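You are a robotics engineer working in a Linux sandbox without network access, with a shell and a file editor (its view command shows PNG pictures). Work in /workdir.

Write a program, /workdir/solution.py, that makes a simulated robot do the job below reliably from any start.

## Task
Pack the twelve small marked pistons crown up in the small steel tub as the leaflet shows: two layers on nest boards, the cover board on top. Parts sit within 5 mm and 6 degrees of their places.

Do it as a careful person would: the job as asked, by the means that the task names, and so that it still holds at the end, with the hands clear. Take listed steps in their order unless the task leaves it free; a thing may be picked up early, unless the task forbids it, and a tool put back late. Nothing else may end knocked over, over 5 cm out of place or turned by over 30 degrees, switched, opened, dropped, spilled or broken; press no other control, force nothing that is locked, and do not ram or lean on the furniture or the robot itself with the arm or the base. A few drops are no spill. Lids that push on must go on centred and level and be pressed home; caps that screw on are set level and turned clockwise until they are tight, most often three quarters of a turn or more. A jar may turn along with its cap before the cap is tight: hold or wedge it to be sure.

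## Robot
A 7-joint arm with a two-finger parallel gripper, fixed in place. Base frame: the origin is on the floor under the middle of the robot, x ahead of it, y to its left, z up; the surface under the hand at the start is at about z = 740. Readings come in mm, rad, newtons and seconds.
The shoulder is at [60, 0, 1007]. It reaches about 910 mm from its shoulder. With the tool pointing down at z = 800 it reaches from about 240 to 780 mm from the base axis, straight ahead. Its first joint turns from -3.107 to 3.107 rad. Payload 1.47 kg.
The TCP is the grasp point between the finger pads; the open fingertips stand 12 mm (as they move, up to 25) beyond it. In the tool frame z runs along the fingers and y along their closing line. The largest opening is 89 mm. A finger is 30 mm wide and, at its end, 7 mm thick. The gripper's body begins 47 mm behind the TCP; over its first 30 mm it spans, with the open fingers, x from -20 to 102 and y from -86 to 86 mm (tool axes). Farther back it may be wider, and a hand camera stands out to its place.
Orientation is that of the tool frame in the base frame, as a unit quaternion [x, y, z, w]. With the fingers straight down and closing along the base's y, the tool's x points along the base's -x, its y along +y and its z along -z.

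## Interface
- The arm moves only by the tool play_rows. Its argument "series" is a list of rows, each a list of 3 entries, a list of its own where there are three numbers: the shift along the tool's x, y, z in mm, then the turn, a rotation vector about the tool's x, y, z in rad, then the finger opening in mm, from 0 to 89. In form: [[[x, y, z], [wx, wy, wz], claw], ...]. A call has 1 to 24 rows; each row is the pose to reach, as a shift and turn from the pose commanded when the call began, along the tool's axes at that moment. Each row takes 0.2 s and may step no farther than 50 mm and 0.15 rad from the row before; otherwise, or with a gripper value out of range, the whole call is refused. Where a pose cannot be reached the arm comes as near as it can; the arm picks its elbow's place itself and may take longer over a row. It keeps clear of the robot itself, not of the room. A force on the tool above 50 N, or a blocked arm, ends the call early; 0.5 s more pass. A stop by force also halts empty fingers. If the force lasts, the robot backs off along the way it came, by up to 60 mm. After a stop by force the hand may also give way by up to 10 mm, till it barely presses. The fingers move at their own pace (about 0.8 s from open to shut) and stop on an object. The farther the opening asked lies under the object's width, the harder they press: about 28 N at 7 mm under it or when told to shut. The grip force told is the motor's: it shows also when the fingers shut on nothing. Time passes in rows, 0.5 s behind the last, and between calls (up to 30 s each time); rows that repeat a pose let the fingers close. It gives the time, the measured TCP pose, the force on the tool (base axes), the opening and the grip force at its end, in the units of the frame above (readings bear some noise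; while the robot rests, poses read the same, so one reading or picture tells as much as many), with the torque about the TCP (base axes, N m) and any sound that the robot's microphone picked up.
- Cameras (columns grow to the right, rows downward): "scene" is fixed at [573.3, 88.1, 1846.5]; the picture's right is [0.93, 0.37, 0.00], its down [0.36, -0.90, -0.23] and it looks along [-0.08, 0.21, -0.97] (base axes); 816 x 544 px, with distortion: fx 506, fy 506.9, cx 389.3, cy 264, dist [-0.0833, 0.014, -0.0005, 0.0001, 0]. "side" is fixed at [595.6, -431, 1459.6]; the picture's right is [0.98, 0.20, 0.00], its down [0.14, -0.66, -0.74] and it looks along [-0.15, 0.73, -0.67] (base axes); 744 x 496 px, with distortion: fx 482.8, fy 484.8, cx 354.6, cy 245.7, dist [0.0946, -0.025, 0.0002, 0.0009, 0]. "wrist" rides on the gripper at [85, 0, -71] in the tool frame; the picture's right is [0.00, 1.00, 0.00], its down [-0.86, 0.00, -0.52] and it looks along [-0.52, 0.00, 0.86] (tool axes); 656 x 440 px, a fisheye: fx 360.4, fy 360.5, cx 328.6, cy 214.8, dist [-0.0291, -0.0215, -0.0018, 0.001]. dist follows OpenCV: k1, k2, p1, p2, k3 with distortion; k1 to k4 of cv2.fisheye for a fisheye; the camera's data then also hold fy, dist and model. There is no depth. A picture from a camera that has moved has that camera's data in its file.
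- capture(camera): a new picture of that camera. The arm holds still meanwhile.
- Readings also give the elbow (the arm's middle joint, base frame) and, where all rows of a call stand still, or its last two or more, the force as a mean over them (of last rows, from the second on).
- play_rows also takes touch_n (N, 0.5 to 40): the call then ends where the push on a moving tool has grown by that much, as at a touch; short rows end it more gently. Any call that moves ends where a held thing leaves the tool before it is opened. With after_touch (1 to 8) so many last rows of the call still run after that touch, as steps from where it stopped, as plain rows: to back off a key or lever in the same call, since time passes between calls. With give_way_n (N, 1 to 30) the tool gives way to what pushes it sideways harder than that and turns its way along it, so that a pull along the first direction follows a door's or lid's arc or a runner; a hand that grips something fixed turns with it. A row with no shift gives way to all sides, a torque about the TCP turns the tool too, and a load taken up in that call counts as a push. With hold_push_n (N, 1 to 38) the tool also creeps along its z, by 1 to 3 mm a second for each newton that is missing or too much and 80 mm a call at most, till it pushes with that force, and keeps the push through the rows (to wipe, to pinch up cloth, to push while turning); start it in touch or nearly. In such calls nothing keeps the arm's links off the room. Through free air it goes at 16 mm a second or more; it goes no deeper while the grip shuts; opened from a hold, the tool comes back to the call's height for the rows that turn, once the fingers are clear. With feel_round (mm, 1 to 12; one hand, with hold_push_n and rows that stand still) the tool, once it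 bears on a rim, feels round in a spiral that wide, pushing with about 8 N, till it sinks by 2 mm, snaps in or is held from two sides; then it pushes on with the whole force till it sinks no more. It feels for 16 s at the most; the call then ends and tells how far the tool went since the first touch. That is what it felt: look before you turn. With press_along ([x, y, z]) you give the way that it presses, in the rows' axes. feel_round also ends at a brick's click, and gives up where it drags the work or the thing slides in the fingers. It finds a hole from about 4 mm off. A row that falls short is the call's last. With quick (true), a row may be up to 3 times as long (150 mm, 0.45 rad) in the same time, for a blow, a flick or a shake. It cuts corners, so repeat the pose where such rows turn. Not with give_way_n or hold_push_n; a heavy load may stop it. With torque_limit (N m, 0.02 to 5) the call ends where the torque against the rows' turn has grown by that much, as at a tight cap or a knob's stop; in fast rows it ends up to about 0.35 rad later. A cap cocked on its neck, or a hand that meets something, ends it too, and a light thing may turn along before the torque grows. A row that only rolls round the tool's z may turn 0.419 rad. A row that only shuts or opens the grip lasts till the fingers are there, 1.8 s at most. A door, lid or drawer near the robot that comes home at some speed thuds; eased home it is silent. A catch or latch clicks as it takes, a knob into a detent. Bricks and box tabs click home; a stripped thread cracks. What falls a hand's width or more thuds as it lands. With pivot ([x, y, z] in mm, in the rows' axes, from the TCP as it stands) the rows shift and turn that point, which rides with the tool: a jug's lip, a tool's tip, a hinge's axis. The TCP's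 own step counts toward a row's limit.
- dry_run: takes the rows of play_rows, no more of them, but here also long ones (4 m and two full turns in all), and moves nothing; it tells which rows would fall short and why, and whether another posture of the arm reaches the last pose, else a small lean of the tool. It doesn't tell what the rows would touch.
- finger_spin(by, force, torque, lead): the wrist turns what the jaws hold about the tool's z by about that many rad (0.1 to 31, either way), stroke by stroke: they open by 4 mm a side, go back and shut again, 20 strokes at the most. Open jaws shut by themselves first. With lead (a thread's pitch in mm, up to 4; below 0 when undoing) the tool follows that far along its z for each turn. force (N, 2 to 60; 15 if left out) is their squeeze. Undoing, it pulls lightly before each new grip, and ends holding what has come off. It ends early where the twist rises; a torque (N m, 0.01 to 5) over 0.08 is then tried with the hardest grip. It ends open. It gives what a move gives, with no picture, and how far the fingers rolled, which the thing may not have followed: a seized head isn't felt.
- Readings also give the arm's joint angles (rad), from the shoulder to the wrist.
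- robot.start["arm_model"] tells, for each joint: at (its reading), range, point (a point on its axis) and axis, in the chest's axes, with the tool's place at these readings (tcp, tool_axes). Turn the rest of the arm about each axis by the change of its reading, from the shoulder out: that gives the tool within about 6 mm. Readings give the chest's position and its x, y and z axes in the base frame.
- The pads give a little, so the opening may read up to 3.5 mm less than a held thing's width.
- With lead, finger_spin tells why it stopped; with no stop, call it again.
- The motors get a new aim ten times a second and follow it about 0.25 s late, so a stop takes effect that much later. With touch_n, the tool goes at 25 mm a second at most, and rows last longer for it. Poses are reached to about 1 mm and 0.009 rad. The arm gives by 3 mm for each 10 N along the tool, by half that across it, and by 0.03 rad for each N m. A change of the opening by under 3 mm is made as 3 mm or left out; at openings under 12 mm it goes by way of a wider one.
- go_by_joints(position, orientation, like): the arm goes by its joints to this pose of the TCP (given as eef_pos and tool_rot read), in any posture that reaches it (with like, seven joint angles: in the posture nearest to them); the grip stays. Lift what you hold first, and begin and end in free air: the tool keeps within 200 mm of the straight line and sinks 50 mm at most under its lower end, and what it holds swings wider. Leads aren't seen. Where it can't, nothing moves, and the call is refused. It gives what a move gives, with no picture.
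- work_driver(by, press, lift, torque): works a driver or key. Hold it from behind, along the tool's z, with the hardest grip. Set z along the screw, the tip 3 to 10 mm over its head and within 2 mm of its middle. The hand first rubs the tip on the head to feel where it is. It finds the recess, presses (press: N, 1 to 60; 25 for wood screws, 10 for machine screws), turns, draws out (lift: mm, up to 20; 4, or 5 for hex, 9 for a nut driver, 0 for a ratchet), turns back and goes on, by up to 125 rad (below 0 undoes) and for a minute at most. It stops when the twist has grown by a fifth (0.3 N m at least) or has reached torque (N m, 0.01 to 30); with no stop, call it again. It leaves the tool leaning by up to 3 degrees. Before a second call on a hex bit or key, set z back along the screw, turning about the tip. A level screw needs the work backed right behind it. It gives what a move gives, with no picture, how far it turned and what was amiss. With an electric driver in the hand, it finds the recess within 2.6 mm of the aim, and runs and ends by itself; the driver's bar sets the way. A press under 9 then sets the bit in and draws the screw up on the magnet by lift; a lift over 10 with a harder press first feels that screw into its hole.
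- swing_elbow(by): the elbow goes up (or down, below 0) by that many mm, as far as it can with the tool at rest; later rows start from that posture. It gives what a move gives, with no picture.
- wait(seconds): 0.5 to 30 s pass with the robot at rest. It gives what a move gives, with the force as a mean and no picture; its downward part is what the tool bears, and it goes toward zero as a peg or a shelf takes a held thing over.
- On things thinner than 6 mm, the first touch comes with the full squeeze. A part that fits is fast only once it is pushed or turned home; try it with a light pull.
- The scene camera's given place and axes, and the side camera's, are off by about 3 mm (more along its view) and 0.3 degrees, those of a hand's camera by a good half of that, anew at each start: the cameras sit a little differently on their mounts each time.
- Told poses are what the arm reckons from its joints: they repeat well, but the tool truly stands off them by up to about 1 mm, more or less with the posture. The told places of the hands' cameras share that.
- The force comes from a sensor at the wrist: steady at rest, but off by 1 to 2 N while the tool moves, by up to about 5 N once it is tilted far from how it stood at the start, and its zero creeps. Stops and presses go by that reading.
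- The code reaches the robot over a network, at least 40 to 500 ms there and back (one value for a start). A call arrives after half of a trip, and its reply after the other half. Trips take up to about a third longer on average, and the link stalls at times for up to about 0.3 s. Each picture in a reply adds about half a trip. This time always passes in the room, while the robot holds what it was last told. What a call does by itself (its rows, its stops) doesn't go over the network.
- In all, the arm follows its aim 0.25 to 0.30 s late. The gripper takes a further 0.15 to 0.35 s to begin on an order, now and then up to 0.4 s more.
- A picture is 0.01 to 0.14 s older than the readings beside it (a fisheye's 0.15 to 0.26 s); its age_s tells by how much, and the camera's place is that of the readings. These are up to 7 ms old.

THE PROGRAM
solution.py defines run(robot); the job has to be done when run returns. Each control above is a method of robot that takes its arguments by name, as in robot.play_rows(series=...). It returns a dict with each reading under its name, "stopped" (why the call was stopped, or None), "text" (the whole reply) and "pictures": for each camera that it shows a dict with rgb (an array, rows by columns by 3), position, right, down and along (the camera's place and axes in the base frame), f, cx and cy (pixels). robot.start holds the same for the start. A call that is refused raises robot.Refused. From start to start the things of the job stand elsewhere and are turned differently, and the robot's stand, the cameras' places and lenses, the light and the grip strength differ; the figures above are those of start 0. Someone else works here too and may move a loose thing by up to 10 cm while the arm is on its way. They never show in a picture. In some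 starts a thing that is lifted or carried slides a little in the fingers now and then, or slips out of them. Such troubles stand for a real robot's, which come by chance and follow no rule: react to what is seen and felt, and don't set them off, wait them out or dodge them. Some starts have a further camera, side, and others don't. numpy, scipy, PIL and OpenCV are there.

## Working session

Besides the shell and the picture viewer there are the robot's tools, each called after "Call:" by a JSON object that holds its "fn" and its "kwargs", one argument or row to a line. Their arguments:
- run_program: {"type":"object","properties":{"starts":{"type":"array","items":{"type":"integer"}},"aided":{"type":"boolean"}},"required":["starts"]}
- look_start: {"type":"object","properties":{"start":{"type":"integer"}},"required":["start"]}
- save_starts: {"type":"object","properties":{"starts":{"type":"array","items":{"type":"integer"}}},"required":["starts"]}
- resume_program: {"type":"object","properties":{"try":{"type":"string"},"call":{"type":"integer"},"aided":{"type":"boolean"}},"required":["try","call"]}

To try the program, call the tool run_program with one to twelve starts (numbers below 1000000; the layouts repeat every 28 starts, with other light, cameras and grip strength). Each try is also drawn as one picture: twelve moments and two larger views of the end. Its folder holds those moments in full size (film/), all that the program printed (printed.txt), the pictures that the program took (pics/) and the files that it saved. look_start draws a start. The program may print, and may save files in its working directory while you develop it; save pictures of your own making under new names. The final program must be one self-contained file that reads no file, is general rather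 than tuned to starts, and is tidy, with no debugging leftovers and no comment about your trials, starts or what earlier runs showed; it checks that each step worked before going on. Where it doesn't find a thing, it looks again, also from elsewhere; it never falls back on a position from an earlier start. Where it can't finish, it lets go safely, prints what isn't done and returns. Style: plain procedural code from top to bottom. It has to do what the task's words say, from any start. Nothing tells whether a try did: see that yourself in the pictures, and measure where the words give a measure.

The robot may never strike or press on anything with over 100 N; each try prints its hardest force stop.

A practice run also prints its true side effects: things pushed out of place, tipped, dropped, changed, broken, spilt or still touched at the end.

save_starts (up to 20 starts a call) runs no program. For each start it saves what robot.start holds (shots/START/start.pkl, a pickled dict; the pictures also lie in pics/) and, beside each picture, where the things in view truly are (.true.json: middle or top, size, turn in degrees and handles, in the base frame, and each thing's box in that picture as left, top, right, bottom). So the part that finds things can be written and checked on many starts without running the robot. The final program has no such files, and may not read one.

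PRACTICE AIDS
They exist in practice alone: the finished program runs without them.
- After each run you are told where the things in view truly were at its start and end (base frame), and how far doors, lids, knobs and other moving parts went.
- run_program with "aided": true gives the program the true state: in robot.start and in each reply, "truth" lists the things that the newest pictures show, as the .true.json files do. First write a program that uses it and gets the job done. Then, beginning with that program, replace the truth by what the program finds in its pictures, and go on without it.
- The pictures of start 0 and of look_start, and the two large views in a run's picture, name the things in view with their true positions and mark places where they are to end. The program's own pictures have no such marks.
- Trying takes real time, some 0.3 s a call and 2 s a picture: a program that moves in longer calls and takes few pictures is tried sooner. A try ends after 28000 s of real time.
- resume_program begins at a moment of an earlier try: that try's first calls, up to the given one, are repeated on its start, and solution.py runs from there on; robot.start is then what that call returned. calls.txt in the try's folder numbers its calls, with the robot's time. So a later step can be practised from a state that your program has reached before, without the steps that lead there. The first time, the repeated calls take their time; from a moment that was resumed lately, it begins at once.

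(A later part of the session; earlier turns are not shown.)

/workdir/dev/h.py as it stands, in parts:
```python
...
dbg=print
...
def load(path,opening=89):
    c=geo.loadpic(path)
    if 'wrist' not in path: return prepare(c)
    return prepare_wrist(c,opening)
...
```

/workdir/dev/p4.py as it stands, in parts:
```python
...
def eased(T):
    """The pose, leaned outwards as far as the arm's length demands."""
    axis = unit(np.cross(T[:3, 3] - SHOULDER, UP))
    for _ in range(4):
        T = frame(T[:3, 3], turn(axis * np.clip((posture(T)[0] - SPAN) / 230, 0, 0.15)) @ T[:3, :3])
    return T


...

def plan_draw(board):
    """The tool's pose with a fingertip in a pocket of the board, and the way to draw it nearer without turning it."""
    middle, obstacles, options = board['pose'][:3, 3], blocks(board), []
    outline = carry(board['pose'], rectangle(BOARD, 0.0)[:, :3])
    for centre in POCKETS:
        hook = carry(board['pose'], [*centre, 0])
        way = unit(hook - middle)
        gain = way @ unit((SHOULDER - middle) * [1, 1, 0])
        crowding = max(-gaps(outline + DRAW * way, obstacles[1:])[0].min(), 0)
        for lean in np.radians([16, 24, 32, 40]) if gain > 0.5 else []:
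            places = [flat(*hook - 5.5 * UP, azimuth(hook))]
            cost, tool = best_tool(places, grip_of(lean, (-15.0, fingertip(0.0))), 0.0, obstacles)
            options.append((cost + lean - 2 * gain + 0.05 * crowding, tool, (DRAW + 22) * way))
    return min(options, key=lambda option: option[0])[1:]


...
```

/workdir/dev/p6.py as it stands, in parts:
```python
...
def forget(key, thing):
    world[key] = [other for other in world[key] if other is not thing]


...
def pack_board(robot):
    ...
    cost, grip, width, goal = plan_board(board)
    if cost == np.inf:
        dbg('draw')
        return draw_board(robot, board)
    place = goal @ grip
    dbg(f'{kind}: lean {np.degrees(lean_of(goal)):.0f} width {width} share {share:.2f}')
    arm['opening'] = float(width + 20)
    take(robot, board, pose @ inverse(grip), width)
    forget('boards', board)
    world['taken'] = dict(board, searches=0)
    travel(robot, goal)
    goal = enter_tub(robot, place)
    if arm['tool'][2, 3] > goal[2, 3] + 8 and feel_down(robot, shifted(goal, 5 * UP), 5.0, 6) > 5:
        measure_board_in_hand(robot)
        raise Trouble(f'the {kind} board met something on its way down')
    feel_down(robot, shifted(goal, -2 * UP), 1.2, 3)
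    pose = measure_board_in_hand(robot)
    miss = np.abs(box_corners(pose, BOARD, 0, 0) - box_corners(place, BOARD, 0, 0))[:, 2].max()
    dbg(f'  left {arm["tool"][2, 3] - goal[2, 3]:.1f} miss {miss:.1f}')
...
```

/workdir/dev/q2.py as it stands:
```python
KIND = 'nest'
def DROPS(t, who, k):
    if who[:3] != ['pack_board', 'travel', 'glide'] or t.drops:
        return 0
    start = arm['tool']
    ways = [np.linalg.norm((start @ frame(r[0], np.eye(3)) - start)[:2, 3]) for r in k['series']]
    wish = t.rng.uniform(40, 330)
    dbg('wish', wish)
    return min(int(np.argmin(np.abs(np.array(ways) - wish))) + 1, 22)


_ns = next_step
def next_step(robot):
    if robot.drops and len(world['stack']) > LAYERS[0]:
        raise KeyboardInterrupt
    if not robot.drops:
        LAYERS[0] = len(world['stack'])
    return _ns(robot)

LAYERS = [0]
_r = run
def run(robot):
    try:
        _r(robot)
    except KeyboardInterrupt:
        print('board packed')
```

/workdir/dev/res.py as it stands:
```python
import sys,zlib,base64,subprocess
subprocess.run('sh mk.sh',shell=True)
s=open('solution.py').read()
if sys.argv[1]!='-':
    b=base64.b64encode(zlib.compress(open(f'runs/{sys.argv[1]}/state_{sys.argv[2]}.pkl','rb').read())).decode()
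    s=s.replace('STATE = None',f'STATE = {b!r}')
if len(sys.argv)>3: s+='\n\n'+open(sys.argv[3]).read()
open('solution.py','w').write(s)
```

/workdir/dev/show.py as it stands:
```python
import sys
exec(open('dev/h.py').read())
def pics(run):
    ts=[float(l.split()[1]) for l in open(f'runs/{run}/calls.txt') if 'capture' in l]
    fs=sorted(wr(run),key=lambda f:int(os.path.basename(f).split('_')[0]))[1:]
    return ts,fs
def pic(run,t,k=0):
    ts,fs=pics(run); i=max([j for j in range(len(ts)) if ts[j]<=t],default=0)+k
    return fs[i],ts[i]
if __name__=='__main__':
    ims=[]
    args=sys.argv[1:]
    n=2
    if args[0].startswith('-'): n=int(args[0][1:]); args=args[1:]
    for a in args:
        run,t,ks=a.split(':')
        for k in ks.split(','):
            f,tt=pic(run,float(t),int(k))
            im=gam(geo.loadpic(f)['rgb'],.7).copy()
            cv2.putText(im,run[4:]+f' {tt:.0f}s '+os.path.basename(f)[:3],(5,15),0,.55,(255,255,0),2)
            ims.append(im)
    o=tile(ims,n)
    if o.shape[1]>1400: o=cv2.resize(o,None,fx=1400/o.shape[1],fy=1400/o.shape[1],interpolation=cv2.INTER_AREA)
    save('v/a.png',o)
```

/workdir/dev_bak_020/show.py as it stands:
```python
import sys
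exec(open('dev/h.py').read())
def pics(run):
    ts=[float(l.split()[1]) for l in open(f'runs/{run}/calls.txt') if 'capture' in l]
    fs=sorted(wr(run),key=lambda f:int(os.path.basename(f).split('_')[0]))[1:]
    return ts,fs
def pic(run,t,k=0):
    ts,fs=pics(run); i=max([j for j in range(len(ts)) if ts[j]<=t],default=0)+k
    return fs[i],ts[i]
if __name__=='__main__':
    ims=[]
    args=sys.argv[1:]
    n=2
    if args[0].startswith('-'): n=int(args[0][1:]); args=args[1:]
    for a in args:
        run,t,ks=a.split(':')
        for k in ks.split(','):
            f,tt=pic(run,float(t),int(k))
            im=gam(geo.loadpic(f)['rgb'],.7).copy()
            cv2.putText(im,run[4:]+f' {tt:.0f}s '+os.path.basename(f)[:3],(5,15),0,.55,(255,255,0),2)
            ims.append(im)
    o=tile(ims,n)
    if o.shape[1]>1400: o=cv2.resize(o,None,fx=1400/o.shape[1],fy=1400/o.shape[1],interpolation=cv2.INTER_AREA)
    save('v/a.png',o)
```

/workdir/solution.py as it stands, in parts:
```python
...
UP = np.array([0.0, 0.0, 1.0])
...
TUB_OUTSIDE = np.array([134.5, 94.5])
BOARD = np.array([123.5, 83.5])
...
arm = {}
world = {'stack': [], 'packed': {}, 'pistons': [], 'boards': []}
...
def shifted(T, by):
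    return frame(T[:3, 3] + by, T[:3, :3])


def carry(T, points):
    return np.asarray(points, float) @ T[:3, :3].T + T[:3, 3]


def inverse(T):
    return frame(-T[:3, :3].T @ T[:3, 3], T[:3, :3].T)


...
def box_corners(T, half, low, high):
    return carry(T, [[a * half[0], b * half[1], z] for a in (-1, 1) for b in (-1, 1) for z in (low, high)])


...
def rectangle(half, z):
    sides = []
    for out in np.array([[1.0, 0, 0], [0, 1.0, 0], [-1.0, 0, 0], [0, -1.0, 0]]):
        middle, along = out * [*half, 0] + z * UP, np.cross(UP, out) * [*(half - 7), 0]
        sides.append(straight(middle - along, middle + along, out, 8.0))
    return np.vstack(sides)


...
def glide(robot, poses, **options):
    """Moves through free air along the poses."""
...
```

```bash
cd /workdir && cat runs/027_start21/log.txt | cut -c1-160; grep -n 'enter_tub\|let_go\|pack_board>feel' runs/027_start21/trace.txt | sed -n 3,22p | sed 's/e\[[^]]*\]//' | cut -c1-190; python3 dev/show.py -3 027_start21:174:-1,0,1
```

```text
tub 0.88 0.83 3 loose boards and uuddudduuuud in 5 views
nest: lean 0 width 6.0 share 1.00
wish 109.71928053640892

DROP ['pack_board', 'travel', 'glide'] 16 [647.7, 303.0, 939.7]

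Trouble: 84.0 a move was stopped: test drop
retrieve 0.98 [654.6 269.  753.2] [-0.  0.  1.]
tub 0.88 0.96 3 loose boards and uudduuuududu in 5 views
nest: lean 0 width 6.0 share 1.00
  in hand 0.86 [ 6.3  0.3 -4. ] [ -0.5 -14.9  -0.3]
  dip 0.022 -0.092 -0.1
  in hand 0.89 [-0.4  0.1 -0.3] [ 0.3  0.  -0.1]
  left 5.1 miss 6.0

Trouble: 174.1 the nest board did not go down into the tub
retrieve 0.96 [648.2 270.7 753.8] [-0.01 -0.    1.  ]
tub 0.87 0.99 3 loose boards and uuuudduduuud in 5 views
nest: lean 0 width 6.0 share 1.00
  in hand 0.77 [ 2.3  0.3 -1.3] [-0.  -0.9  0.1]
  dip 0.014 0.028 0.0
  in hand 0.83 [-0.3 -0.1 -0.4] [-0.3  0.2  0. ]
  left 1.1 miss 1.4
nest: share 0.98 miss 1.9 [ 0.9 -0.2  1.1]
    []
pocket 0 lean 24 tw 38  hand 0.80 [ 0.2  0.  -1.2] -0.6   hand 0.79 [ 0.1 -0.   0.1] -0.2 pocket 0.93 [0.3 0.8] 
59:59 capt pack_board>enter_tub>measure_board_in_hand>look
60:60 play pack_board>enter_tub>come_down>glide t160.0 [511.1, 449.8, 942.3] h90 l-15 w5.9 F[0.0, -0.3, -0.6]  n4 miss[0.3, -0.0, 0.9]
61:61 play pack_board>enter_tub>come_down>glide t162.8 [510.6, 449.7, 895.7] h90 l-15 w5.9 F[0.1, 0.1, -0.2]  n2 miss[-0.2, -0.1, -0.7]
62:62 wait pack_board>enter_tub t164.1 [510.2, 449.5, 895.7] h90 l-15 w5.9 F[-0.1, -0.1, -0.4] 
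63:63 play pack_board>enter_tub>glide t165.7 [510.4, 449.6, 887.5] h90 l-15 w5.9 F[-0.4, -0.6, -0.5]  n3 miss[-0.4, -0.2, 0.1]
64:64 wait pack_board>enter_tub t167.1 [510.4, 449.7, 887.7] h89 l-15 w5.9 F[-0.5, -0.6, -0.5] 
65:65 play pack_board>feel_down t172.2 [512.5, 449.7, 793.1] h90 l-14 w5.9 F[0.4, -1.8, 1.0]  n20 miss[1.7, -0.1, 0.7]
66:66 play pack_board>feel_down t174.1 [512.3, 449.9, 792.5] h90 l-14 w5.9 F[1.4, -1.3, 1.1]  n7 miss[1.5, 0.1, 7.1] ["stopped in row 5: the force on the tool changed by as much as was asked
68:68 play let_go>put_back>travel>glide t180.4 [655.0, 272.1, 964.6] h9 l-6 w5.9 F[0.0, -0.1, -0.6]  n23 miss[-2.3, 2.4, 3.2]
69:69 play let_go>put_back>come_down>glide t182.0 [656.8, 270.1, 961.5] h9 l-6 w5.9 F[0.1, 0.2, -0.5]  n2 miss[-0.5, 0.4, 0.1]
70:70 play let_go>put_back>come_down>glide t188.4 [657.7, 267.0, 842.4] h9 l-13 w12.3 F[2.6, -1.5, 2.9]  n5 miss[0.4, -2.7, 6.8] ["stopped in row 5: the force on the tool changed by as much 
71:71 play let_go>lift_clear>set_fingers t190.4 [657.5, 266.5, 842.9] h9 l-13 w18.8 F[0.1, -0.1, -0.2]  n1 miss[-0.2, -0.5, 0.5]
72:72 play let_go>lift_clear>glide t192.1 [655.5, 270.3, 955.2] h9 l-6 w18.8 F[0.3, 0.0, -1.1]  n4 miss[-2.0, 3.8, -4.8]
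99:99 capt pack_board>enter_tub>measure_board_in_hand>look
100:100 play pack_board>enter_tub>come_down>glide t262.7 [513.2, 447.0, 939.0] h90 l-1 w5.9 F[-0.3, -0.4, -0.5]  n2 miss[0.5, -0.3, -1.0]
101:101 play pack_board>enter_tub>come_down>glide t265.4 [511.9, 447.5, 895.9] h90 l-1 w5.9 F[-0.4, -0.3, -0.2]  n2 miss[-0.8, 0.2, 0.9]
102:102 wait pack_board>enter_tub t266.7 [511.9, 447.5, 895.4] h90 l-1 w5.9 F[-0.3, -0.3, -0.5] 
103:103 play pack_board>enter_tub>glide t268.2 [513.0, 447.3, 885.2] h90 l-0 w5.9 F[0.0, -0.2, -0.5]  n3 miss[0.3, -0.0, -0.8]
104:104 wait pack_board>enter_tub t269.6 [513.0, 447.4, 885.5] h90 l-0 w5.9 F[-0.1, -0.2, -0.5] 
105:105 play pack_board>feel_down t274.4 [512.6, 446.6, 790.9] h90 l-1 w5.9 F[-0.3, -0.3, -0.6]  n19 miss[-0.1, -0.7, -0.1]
```

View /workdir/v/a.png

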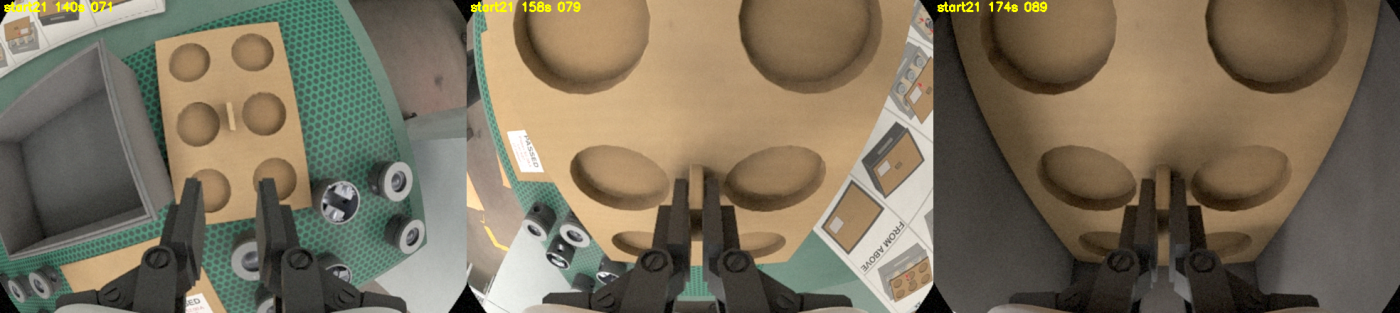

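```bash
cd /workdir && python3 - <<'PY'
def sub(f, a, b, n=1):
    s=open(f).read()
    assert s.count(a)==n, (f,a,s.count(a))
    open(f,'w').write(s.replace(a,b))
sub('dev/p4.py','''def plan_draw(board):
''','''def way_from_rim(board):
    """How far a board has to move sideways so as not to catch under the rim of the tub when it is lifted."""
    T = inverse(world['tub']) @ board['pose']
    edge = np.vstack([carry(T, rectangle(BOARD, 0.0)[:, :3]), box_corners(T, BOARD, 0, 0)])[:, :2]
    beyond = np.abs(edge) - TUB_OUTSIDE
    nearest = beyond.max(1).argmin()
    axis = beyond[nearest].argmax()
    return world['tub'][:3, axis] * np.sign(edge[nearest, axis]) * max(10 - beyond[nearest, axis], 0)


def plan_draw(board):
''')
sub('dev/p6.py','''    forget('boards', board)
    world['taken'] = dict(board, searches=0)
''','''    away = way_from_rim(board)
    if away.any():
        dbg('  away', np.round(away, 1))
        glide(robot, [eased(shifted(arm['tool'], 4 * UP + way)) for way in (0, away)])
        arm['load']['rest'] = shifted(pose, away)
    forget('boards', board)
    world['taken'] = {'kind': kind, 'pose': shifted(pose, away), 'searches': 0}
''')
PY
python3 dev/res.py - - dev/q2.py; sed -i "s/uniform(40, 330)/uniform(70, 130)/" solution.py; python3 - <<'EOF'
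exec(open('dev/h.py').read())
for run in sorted(glob.glob('runs/021_*')):
    f=sorted(glob.glob(f'{run}/state_*.pkl'),key=lambda f:int(f.split('_')[-1][:-4]))[3]
    w,a=pickle.load(open(f,'rb')); world.update(w); print(run[-2:],[(b['kind'][0],round(np.linalg.norm(way_from_rim(b)),1)) for b in w['boards']],end='; ')
EOF
```

```text
1844 solution.py
65 [('n', np.float64(0.0)), ('c', np.float64(0.0))]; 66 [('n', np.float64(0.0)), ('c', np.float64(0.0))]; 67 [('c', np.float64(0.0)), ('n', np.float64(0.0))]; 68 [('n', np.float64(0.0)), ('c', np.float64(0.0))]; 69 [('n', np.float64(0.0)), ('c', np.float64(0.0))]; 70 [('n', np.float64(0.0)), ('c', np.float64(0.0))]; 71 [('n', np.float64(0.0)), ('c', np.float64(0.0))]; 72 [('n', np.float64(0.0)), ('c', np.float64(0.0))]; 73 [('n', np.float64(0.0)), ('c', np.float64(0.0))]; 74 [('n', np.float64(0.0)), ('c', np.float64(0.0))]; 75 [('n', np.float64(0.0)), ('c', np.float64(0.0))]; 76 [('n', np.float64(0.0)), ('c', np.float64(0.0))]; 
```

Call:
{"fn": "run_program", "kwargs": {
  "starts": [21]
}}

```text
start 21: the program ran to its end; ended at 222 s after 84 calls; force stops 0; side effects: none; picture: runs/028_start21/film.png
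truly, at the start (base frame, mm): 
truly, at the end (base frame, mm): 
Looking again: a move was stopped: test drop
board packed
```

```bash
cd /workdir && cat runs/028*/log.txt | cut -c1-150; for s in 66 72 73; do ls runs/021_start$s | grep state_ | sed 's/state_//; s/.pkl//' | sort -n | tail -3 | tr '\n' ' '; echo; done
```

```text
tub 0.87 0.84 3 loose boards and uuuuddduuuud in 5 views
nest: lean 0 width 6.0 share 1.00
wish 109.71928053640892

DROP ['pack_board', 'travel', 'glide'] 16 [650.3, 299.3, 940.2]

Trouble: 85.7 a move was stopped: test drop
retrieve 0.98 [654.5 266.7 753.7] [-0.  0.  1.]
tub 0.89 0.94 3 loose boards and uudduuuududu in 5 views
nest: lean 0 width 6.0 share 1.00
  away [ 10.5 -10.6   0. ]
  in hand 0.78 [ 1.8  0.9 -0.5] [ 0.  -0.1 -0. ]
  dip -0.035 0.007 0.2
  in hand 0.90 [-0.3 -0.  -0.5] [-0.   0.3 -0. ]
  left 1.0 miss 1.0
nest: share 0.97 miss 1.7 [ 1.  -0.1  1.1]
    []
pocket 0 lean 24 tw 38  hand 0.85 [ 0.6 -0.1 -0.9] -0.5   hand 0.79 [ 0.   0.1 -0.1] 0.0 pocket 0.90 [-0.1  1.1] 
380 398 417 
358 376 395 
434 453 471 
```

```bash
cd /workdir && cat mk.sh fin.sh && sh mk.sh && python3 dev/lint.py | grep -v shadows; wc -l solution.py dev/p*.py; cat dev/p1.py
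```

```text
cd /workdir; python3 - <<'PY'
import glob
open('solution.py','w').write('\n\n'.join(open(f).read() for f in sorted(glob.glob('dev/p[1-9].py'))))
PY
python3 -c "import solution" && python3 -m pyflakes solution.py 2>/dev/null; wc -l solution.py
cd /workdir; python3 - <<'PY'
import glob
s='\n\n'.join(open(f).read() for f in sorted(glob.glob('dev/p[1-6].py')))
open('solution.py','w').write(''.join(l for l in s.splitlines(True) if not l.strip().startswith('dbg(') and not l.rstrip().endswith('#D')))
PY
python3 -c "import solution" && python3 -m pyflakes solution.py 2>/dev/null; wc -l solution.py
1844 solution.py
unused top []
patch UNDEFINED {'keys'}
play UNDEFINED {'options'}
glide UNDEFINED {'options'}
dbg UNDEFINED {'k', 'a'}
next_step UNDEFINED {'pickle'}
begin UNDEFINED {'base64', 'zlib', 'pickle'}
  1844 solution.py
    20 dev/p0.py
   227 dev/p1.py
   254 dev/p2.py
   164 dev/p3.py
   337 dev/p4.py
   168 dev/p5.py
   607 dev/p6.py
    75 dev/p7.py
    27 dev/pl.py
  3723 total
"""Packs twelve pistons crown up in a steel tub: nest board, six pistons, nest board, six pistons, cover."""
import functools

import cv2
import numpy as np
from scipy.spatial.transform import Rotation

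# The things, in mm. The tub and the boards have u along their length, v across it and the label towards -v.
UP = np.array([0.0, 0.0, 1.0])
TABLE = 740.0
RIM = TABLE + 108.0
TUB_INSIDE = np.array([126.0, 86.0])
TUB_OUTSIDE = np.array([134.5, 94.5])
BOARD = np.array([123.5, 83.5])
BOARD_TOPS = TABLE + np.array([16.0, 65.0, 106.0])
THICKNESS = {'nest': 12.0, 'cover': 4.0}
TAB = np.array([15.0, 3.0, 24.0])
LABEL = np.array([66.0, -38.0])
POCKETS = np.array([[u, v] for u in (-81.0, 81.0, 0.0) for v in (40.5, -40.5)])
POCKET_RADIUS = 27.1
POCKET_DEPTH = 9.0
RADIUS = 26.0
HEIGHT = 46.0
BOWL_RADIUS = 13.7
GROOVES = (6.3, 11.3, 15.8)

# The robot and how it works.
SHOULDER = np.array([60.0, 0.0, 1007.0])
CAMERA = np.array([85.0, 0.0, -71.0])
SPAN = 641.0  # greatest distance from shoulder to wrist
CEILING = RIM + 30.0  # above this height the hand and its load pass over all things
HOVER = 16.0  # height of a piston that is carried low
PICK = 69.0  # opening of the fingers to take a piston
RELEASE = 57.0  # opening of the fingers to leave a piston in the tub
DROP = 3.0  # height above a pocket's floor at which they open
DRAW = 55.0  # how far a board that is out of reach is drawn nearer
TURN_FROM = np.radians(-35.0)  # lean of the hand at the beginning of a quarter turn
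PATIENCE = 14  # steps without progress before giving up
MAP_HALF, MAP_STEP = 1000.0, 8.0  # extent and cell size of the map of the table

# Two rounds of places to look from, as angle from the table's middle, distance from the shoulder and roll of the hand.
SURVEYS = [[(0.3, 480, 1.3), (0.42, 600, 0), (0, 610, 0), (-0.42, 630, 0), (-0.3, 500, -1.3)],
           [(-0.6, 450, 0), (-0.3, 730, 0), (0, 430, 0), (0.35, 720, 0), (0.65, 430, 0)]]

# Outlines of the hand as (half width along x, corners in y and z), a finger's from the inner edge of its tip.
FINGER = [(15.0, [(0, -37), (0, 0), (6.5, 0), (6.5, -37)]),
          (8.5, [(6.5, -5), (14, -9), (14, -41), (6.5, -41)]),
          (16.0, [(0, -37), (12, -39), (14, -49), (-5, -70)]),
          (5.5, [(14, -40), (47, -73), (47, -82), (5, -82)])]
BODY = [(21.0, [(-52, -75), (-35, -50), (35, -50), (52, -75)]),
        (38.0, [(-52, -160), (-52, -78), (52, -78), (52, -160)]),
        (48.0, [(-48, -160), (-48, -295), (48, -295), (48, -160)])]
BACK = (12.0, [(-20, -80), (-20, -136), (20, -136), (20, -80)])
LENS = (18.0, [(-18, -60), (-18, -100), (18, -100), (18, -60)])

# Kinds of edge: the map that shows it, whether that rises outwards, and over how many mm along it to look.
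EDGE_KINDS = {'rim': ('chroma', 1, 5.0), 'wood': ('warmth', -1, 2.5), 'hollow': ('light', 1, 1.0),
              'face': ('red', -1, 1.0), 'outline': ('chroma', 1, 1.0), 'groove': ('light', 1, 1.0)}
# How far a fit may shift (mm) and turn (rad) a pose along its own axes.
LEVEL = [9.0, 9.0, 1.0, 1e-6, 1e-6, 0.1]
STANDING = [5.0, 5.0, 4.0, 1e-6, 1e-6, 1e-6]
ANYHOW = [9.0, 9.0, 9.0, 0.08, 0.08, 0.08]

arm = {}
world = {'stack': [], 'packed': {}, 'pistons': [], 'boards': []}


class Trouble(Exception):
    """A step did not work as planned."""


# ---------------------------------------------------------------- geometry

def wrap(angle):
    return (angle + np.pi) % (2 * np.pi) - np.pi


def unit(v):
    return v / (np.sqrt((v * v).sum(-1, keepdims=True)) + 1e-12)


def turn(rotvec):
    return Rotation.from_rotvec(rotvec).as_matrix()


def frame(p, R):
    T = np.eye(4)
    T[:3, :3], T[:3, 3] = R, p
    return T


def flat(x, y, z, yaw=0.0):
    c, s = np.cos(yaw), np.sin(yaw)
    return np.array([[c, -s, 0.0, x], [s, c, 0.0, y], [0.0, 0.0, 1.0, z], [0.0, 0.0, 0.0, 1.0]])


def shifted(T, by):
    return frame(T[:3, 3] + by, T[:3, :3])


def carry(T, points):
    return np.asarray(points, float) @ T[:3, :3].T + T[:3, 3]


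def inverse(T):
    return frame(-T[:3, :3].T @ T[:3, 3], T[:3, :3].T)


def yaw_of(T):
    return np.arctan2(T[1, 0], T[0, 0])


def apart(A, B):
    return np.linalg.norm(A[:2, 3] - B[:2, 3])


def distance(p):
    return np.linalg.norm(p[..., :2] - SHOULDER[:2], axis=-1)


def azimuth(p):
    return np.arctan2(p[1] - SHOULDER[1], p[0] - SHOULDER[0])


def polar(angle, radius, z):
    return np.array([SHOULDER[0] + radius * np.cos(angle), SHOULDER[1] + radius * np.sin(angle), z])


def aim(heading, lean=0.0):
    """Tool axes with the camera towards the heading; a lean above zero tips the fingers that way."""
    c, s, cl, sl = np.cos(heading), np.sin(heading), np.cos(lean), np.sin(lean)
    return np.array([[c * cl, s, c * sl], [s * cl, -c, s * sl], [sl, 0.0, -cl]])


def heading_of(T):
    return np.arctan2(T[0, 1], -T[1, 1])


def lean_of(T):
    return np.arctan2(T[2, 0], -T[2, 2])


def fingertip(opening):
    """How far the fingertips stand beyond the TCP."""
    return np.sqrt(55.0 ** 2 - (opening / 2 - 9.0) ** 2) - 29.9


def prism(half_width, corners, spacing):
    corners = np.array(corners + corners[:1], float)
    outline = np.vstack([np.linspace(a, b, int(np.linalg.norm(b - a) / spacing) + 1, endpoint=False)
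                         for a, b in zip(corners, corners[1:])])
    return np.vstack([np.insert(outline, 0, x, axis=1) for x in (-half_width, 0.0, half_width)])


def finger_parts(opening):
    return [(prism(*part, 4.0) + [0.0, opening / 2, fingertip(opening)]) * [1, side, 1]
            for part in FINGER for side in (1, -1)]


# ---------------------------------------------------------------- pictures

def project(view, points):
    """Pixels of points in the base frame; points that the camera cannot see land outside the picture."""
    x, y, z = np.moveaxis((points - view['pose'][:3, 3]) @ view['pose'][:3, :3], -1, 0)
    k = view['dist']
    r = np.hypot(x, y) + 1e-9
    angle = np.arctan2(r, z)
    if view['model'] == 'fisheye':
        t = angle ** 2
        scale = np.where(angle < 1.15, angle * (1 + t * (k[0] + t * (k[1] + t * (k[2] + t * k[3])))), 9.0) / r
    else:
        t = np.tan(np.minimum(angle, 0.9))
        scale = np.where(angle < 0.9, t * (1 + t ** 2 * (k[0] + t ** 2 * k[1])), 9.0) / r
    return np.stack([view['cx'] + view['f'] * x * scale, view['cy'] + view['fy'] * y * scale], -1)


def sample(image, pixels):
    pixels = pixels.astype(np.float32)
    return cv2.remap(image, pixels[..., 0], pixels[..., 1], cv2.INTER_LINEAR)


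def ramp(x, low, high):
    return np.clip((x - low) / (high - low), 0, 1).astype(np.float32)


def hide(view, points):
    """Marks the pixels that a convex thing covers as unusable."""
    pixels = project(view, points)
    pixels = pixels[np.abs(pixels).max(1) < 1500]
    if len(pixels) > 2:
        hull = cv2.convexHull(pixels.astype(np.int32))
        cv2.fillConvexPoly(view['seen'], hull, 0)
        cv2.polylines(view['seen'], [hull], True, 0, 9)


def prepare(picture):
    """A picture with its camera's pose and maps of what is wood, green or grey in it."""
    view = {key: picture[key] for key in ('f', 'fy', 'cx', 'cy', 'dist', 'model')}
    axes = np.column_stack([picture['right'], picture['down'], picture['along']])
    view['pose'] = frame(picture['position'], Rotation.from_matrix(axes).as_matrix())
    view['rgb'] = np.asarray(picture['rgb'], np.float32)
    view['light'] = view['rgb'].mean(2)
    view['red'] = view['rgb'][..., 0].copy()
    view['warmth'] = view['red'] - view['rgb'][..., 2]
    view['chroma'] = np.ptp(cv2.GaussianBlur(view['rgb'], (0, 0), 0.6), axis=2)
    red, green, blue = np.moveaxis(np.log(cv2.GaussianBlur(view['rgb'], (0, 0), 1.0) + 3), 2, 0)
    view['wood'] = ramp(red - blue, 0.33, 0.5)
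    view['green'] = ramp(green - (red + blue) / 2, 0.11, 0.19) * ramp(green - red, 0.05, 0.15)
    view['colour'] = np.maximum(view['wood'], view['green'])
    rows, columns = np.indices(view['light'].shape)
    view['seen'] = (np.hypot(columns - view['cx'], rows - view['cy']) < 0.96 * view['f']).astype(np.float32)
    return view


def prepare_wrist(picture, opening):
    view = prepare(picture)
    view['tool'] = view['pose'] @ inverse(arm['camera'])
    view['pose'] = view['pose'] @ arm['mount']
    for part in finger_parts(opening) + [prism(*BODY[0], 8.0)]:
        hide(view, carry(view['tool'], part))
    return view


def grid(T, half, step):
    """Points of a plane patch round the origin of T, as rows along v and columns along u."""
    u, v = np.meshgrid(*(np.arange(-round(h / step), round(h / step) + 1) * step for h in half))
    return carry(T, np.stack([u, v, np.zeros_like(u)], -1))
```

```bash
cd /workdir && cat dev/p5.py
```

```text
# ---------------------------------------------------------------- moving and looking

def note(reply):
    arm['tool'] = frame(reply['eef_pos'], Rotation.from_quat(reply['tool_rot']).as_matrix())
    arm['width'], arm['joints'] = reply['gripper_width'], reply['joint angles']
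    arm['time'] = reply['time']  #D
    return reply


def between(A, B, t):
    """A pose on the straight way from A to B; the wrist rolls the way that stays within its range."""
    p = A[:3, 3] + t * (B[:3, 3] - A[:3, 3])
    first, last = (turn(-heading_of(T) * UP) @ T[:3, :3] for T in (A, B))
    heading = azimuth(p) + twist(A) + t * (twist(B) - twist(A))
    return frame(p, turn(heading * UP) @ first @ turn(t * Rotation.from_matrix(first.T @ last).as_rotvec()))


def stride(A, B):
    """The way from A to B, in rows at full speed."""
    return max(np.linalg.norm(B[:3, 3] - A[:3, 3]) / 45,
               Rotation.from_matrix(A[:3, :3].T @ B[:3, :3]).magnitude() / 0.135)


def line_to(A, B, pace=1.0):
    count = int(max(stride(A, B), abs(twist(B) - twist(A)) / 0.135) / pace) + 1
    while True:
        poses = [between(A, B, k / count) for k in range(count + 1)]
        if max(stride(a, b) for a, b in zip(poses, poses[1:])) <= pace * 1.02:
            return poses[1:]
        count += 1


def play(robot, poses, **options):
    """Runs through the poses, with the opening last asked for. Gives the reply of the last call."""
    for first in range(0, len(poses), 24):
        steps = [inverse(arm['tool']) @ T for T in poses[first:first + 24]]
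        series = [[T[:3, 3].tolist(), Rotation.from_matrix(T[:3, :3]).as_rotvec().tolist(), arm['opening']]
                  for T in steps]
        reply = note(robot.play_rows(series=series, **options))
        if reply['stopped'] or stride(arm['tool'], poses[first:first + 24][-1]) > 0.3:
            break
    return reply


def glide(robot, poses, **options):
    """Moves through free air along the poses."""
    path = [arm['tool']]
    for T in poses:
        path += line_to(path[-1], T)
    stopped = play(robot, path[1:], **options)['stopped']
    if stopped:
        raise Trouble(f'a move was stopped: {stopped}')
    check_hold()
    if stride(arm['tool'], poses[-1]) > 0.3:
        raise Trouble('the arm fell short of a pose')


def go_elbow_up(robot, T):
    """Goes by the joints to a pose in free air, in the posture that all plans count on. Tells whether it could."""
    orientation = Rotation.from_matrix(T[:3, :3]).as_quat().tolist()
    posture_like = [azimuth(T[:3, 3]), 0.0, 0.0, 1.3, 0.0, 1.0, 0.0]
    try:
        note(robot.go_by_joints(position=T[:3, 3].tolist(), orientation=orientation, like=posture_like))
    except robot.Refused:
        return False
    return True


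def go_home(robot):
    home = frame(polar(world['ahead'], 560, 1140), aim(world['ahead'], np.radians(31)))
    if not go_elbow_up(robot, home):
        travel(robot, home)
        go_elbow_up(robot, home)


def raised(T):
    """The pose, eased and lifted so far that the hand and its load pass over all things on the table."""
    points = hand_points(arm['width'])[::3]
    if arm['load']:
        points = np.vstack([points, carry(arm['load']['grip'], arm['load']['corners'])])
    for _ in range(3):
        T = eased(shifted(T, max(CEILING - carry(T, points)[:, 2].min(), 0) * UP))
    return T


def plumb(T, low, high):
    """Poses straight above T, from one height over it to another."""
    return [eased(shifted(T, h * UP)) for h in np.linspace(low, high, int(abs(high - low) / 30) + 2)]


def travel(robot, goal):
    """Goes straight up, then across to the goal or, if that lies low, to a place above it."""
    start, rise = arm['tool'], raised(arm['tool'])[2, 3] - arm['tool'][2, 3]
    poses = plumb(start, 0, rise)[1:] + plumb(start, rise, rise)[:1] if rise > 3 else [start]
    goal = raised(goal)
    glide(robot, poses + [raised(T) for T in line_to(poses[-1], goal, 0.9)] + [goal])


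def come_down(robot, goal, height):
    """Goes over the goal and then, ready to stop at a touch, down to that height above it."""
    above = raised(shifted(goal, height * UP))
    top = above[2, 3] - goal[2, 3]
    glide(robot, [raised(T) for T in line_to(arm['tool'], above, 0.9)] + plumb(goal, top, top)[:1])
    if top > height + 1:
        glide(robot, plumb(goal, top, height)[1:], touch_n=8)


def feel_down(robot, goal, step, force):
    """Goes on to the goal in short steps and stops at a touch. Tells how far above the goal the hand ends."""
    start = arm['tool']
    count = int(np.linalg.norm(goal[:3, 3] - start[:3, 3]) / step) + 1
    play(robot, [eased(between(start, goal, (k + 1) / count)) for k in range(count)], touch_n=force)
    check_hold()
    return arm['tool'][2, 3] - goal[2, 3]


def set_fingers(robot, opening):
    arm['opening'] = float(opening)
    play(robot, [arm['tool']])
    if opening > arm['width'] + 3:
        note(robot.wait(seconds=0.6))


def grasp(robot, thing, grip, width, doubt=0.0):
    """Shuts the fingers on a thing of that width and makes it the hand's load."""
    set_fingers(robot, max(width - doubt - 12, 0))
    if arm['width'] > width + 2.5:
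        note(robot.wait(seconds=0.6))
    if not width - doubt - 3.5 < arm['width'] < width + 2 * doubt + 2.5:
        raise Trouble(f'the fingers shut to {arm["width"]} mm instead of {width} mm')
    if thing['kind'] in THICKNESS:
        corners = box_corners(np.eye(4), BOARD, -THICKNESS[thing['kind']] - 20, 0)
    else:
        corners = np.vstack([circle(RADIUS + doubt, end * (HEIGHT + doubt) / 2, 12)[:, :3] for end in (1, -1)])
    arm['load'] = {'thing': thing, 'grip': grip, 'width': arm['width'], 'corners': corners, 'rest': arm['tool'] @ grip}


def check_hold():
    if arm['load'] and arm['width'] < arm['load']['width'] - 3:
        raise Trouble('the load has left the fingers')


def release(robot, margin):
    width, arm['load'] = arm['load']['width'], None
    set_fingers(robot, width + margin)


def look(robot):
    return prepare_wrist(robot.capture(camera='wrist')['pictures']['wrist'], arm['width'])


def look_down(robot, point, height, back=0.0, roll=0.0):
    """A picture straight down from that height, taken from over a point or so far nearer to the robot."""
    R = aim(azimuth(point) + roll, np.radians(31))
    goal = frame(polar(azimuth(point), np.clip(distance(point) - back, 400, 815), height) - R @ CAMERA, R)
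    travel(robot, goal)
    if roll == 0 and height > 1120 and max(abs(wrap(arm['joints'][0] - azimuth(point))), abs(arm['joints'][2])) > 0.3:
        go_elbow_up(robot, goal)
    return look(robot)


def viewing(T, point):
    """The pose, raised and shifted so that the camera sees the point ahead of the fingers and their load."""
    for _ in range(3):
        T = raised(T)
        lens, ray = carry(T, CAMERA), T[:3, :3] @ [-np.sin(0.2), 0, np.cos(0.2)]
        T = shifted(T, point - lens - ray * (point[2] - lens[2]) / ray[2])
    return T
```

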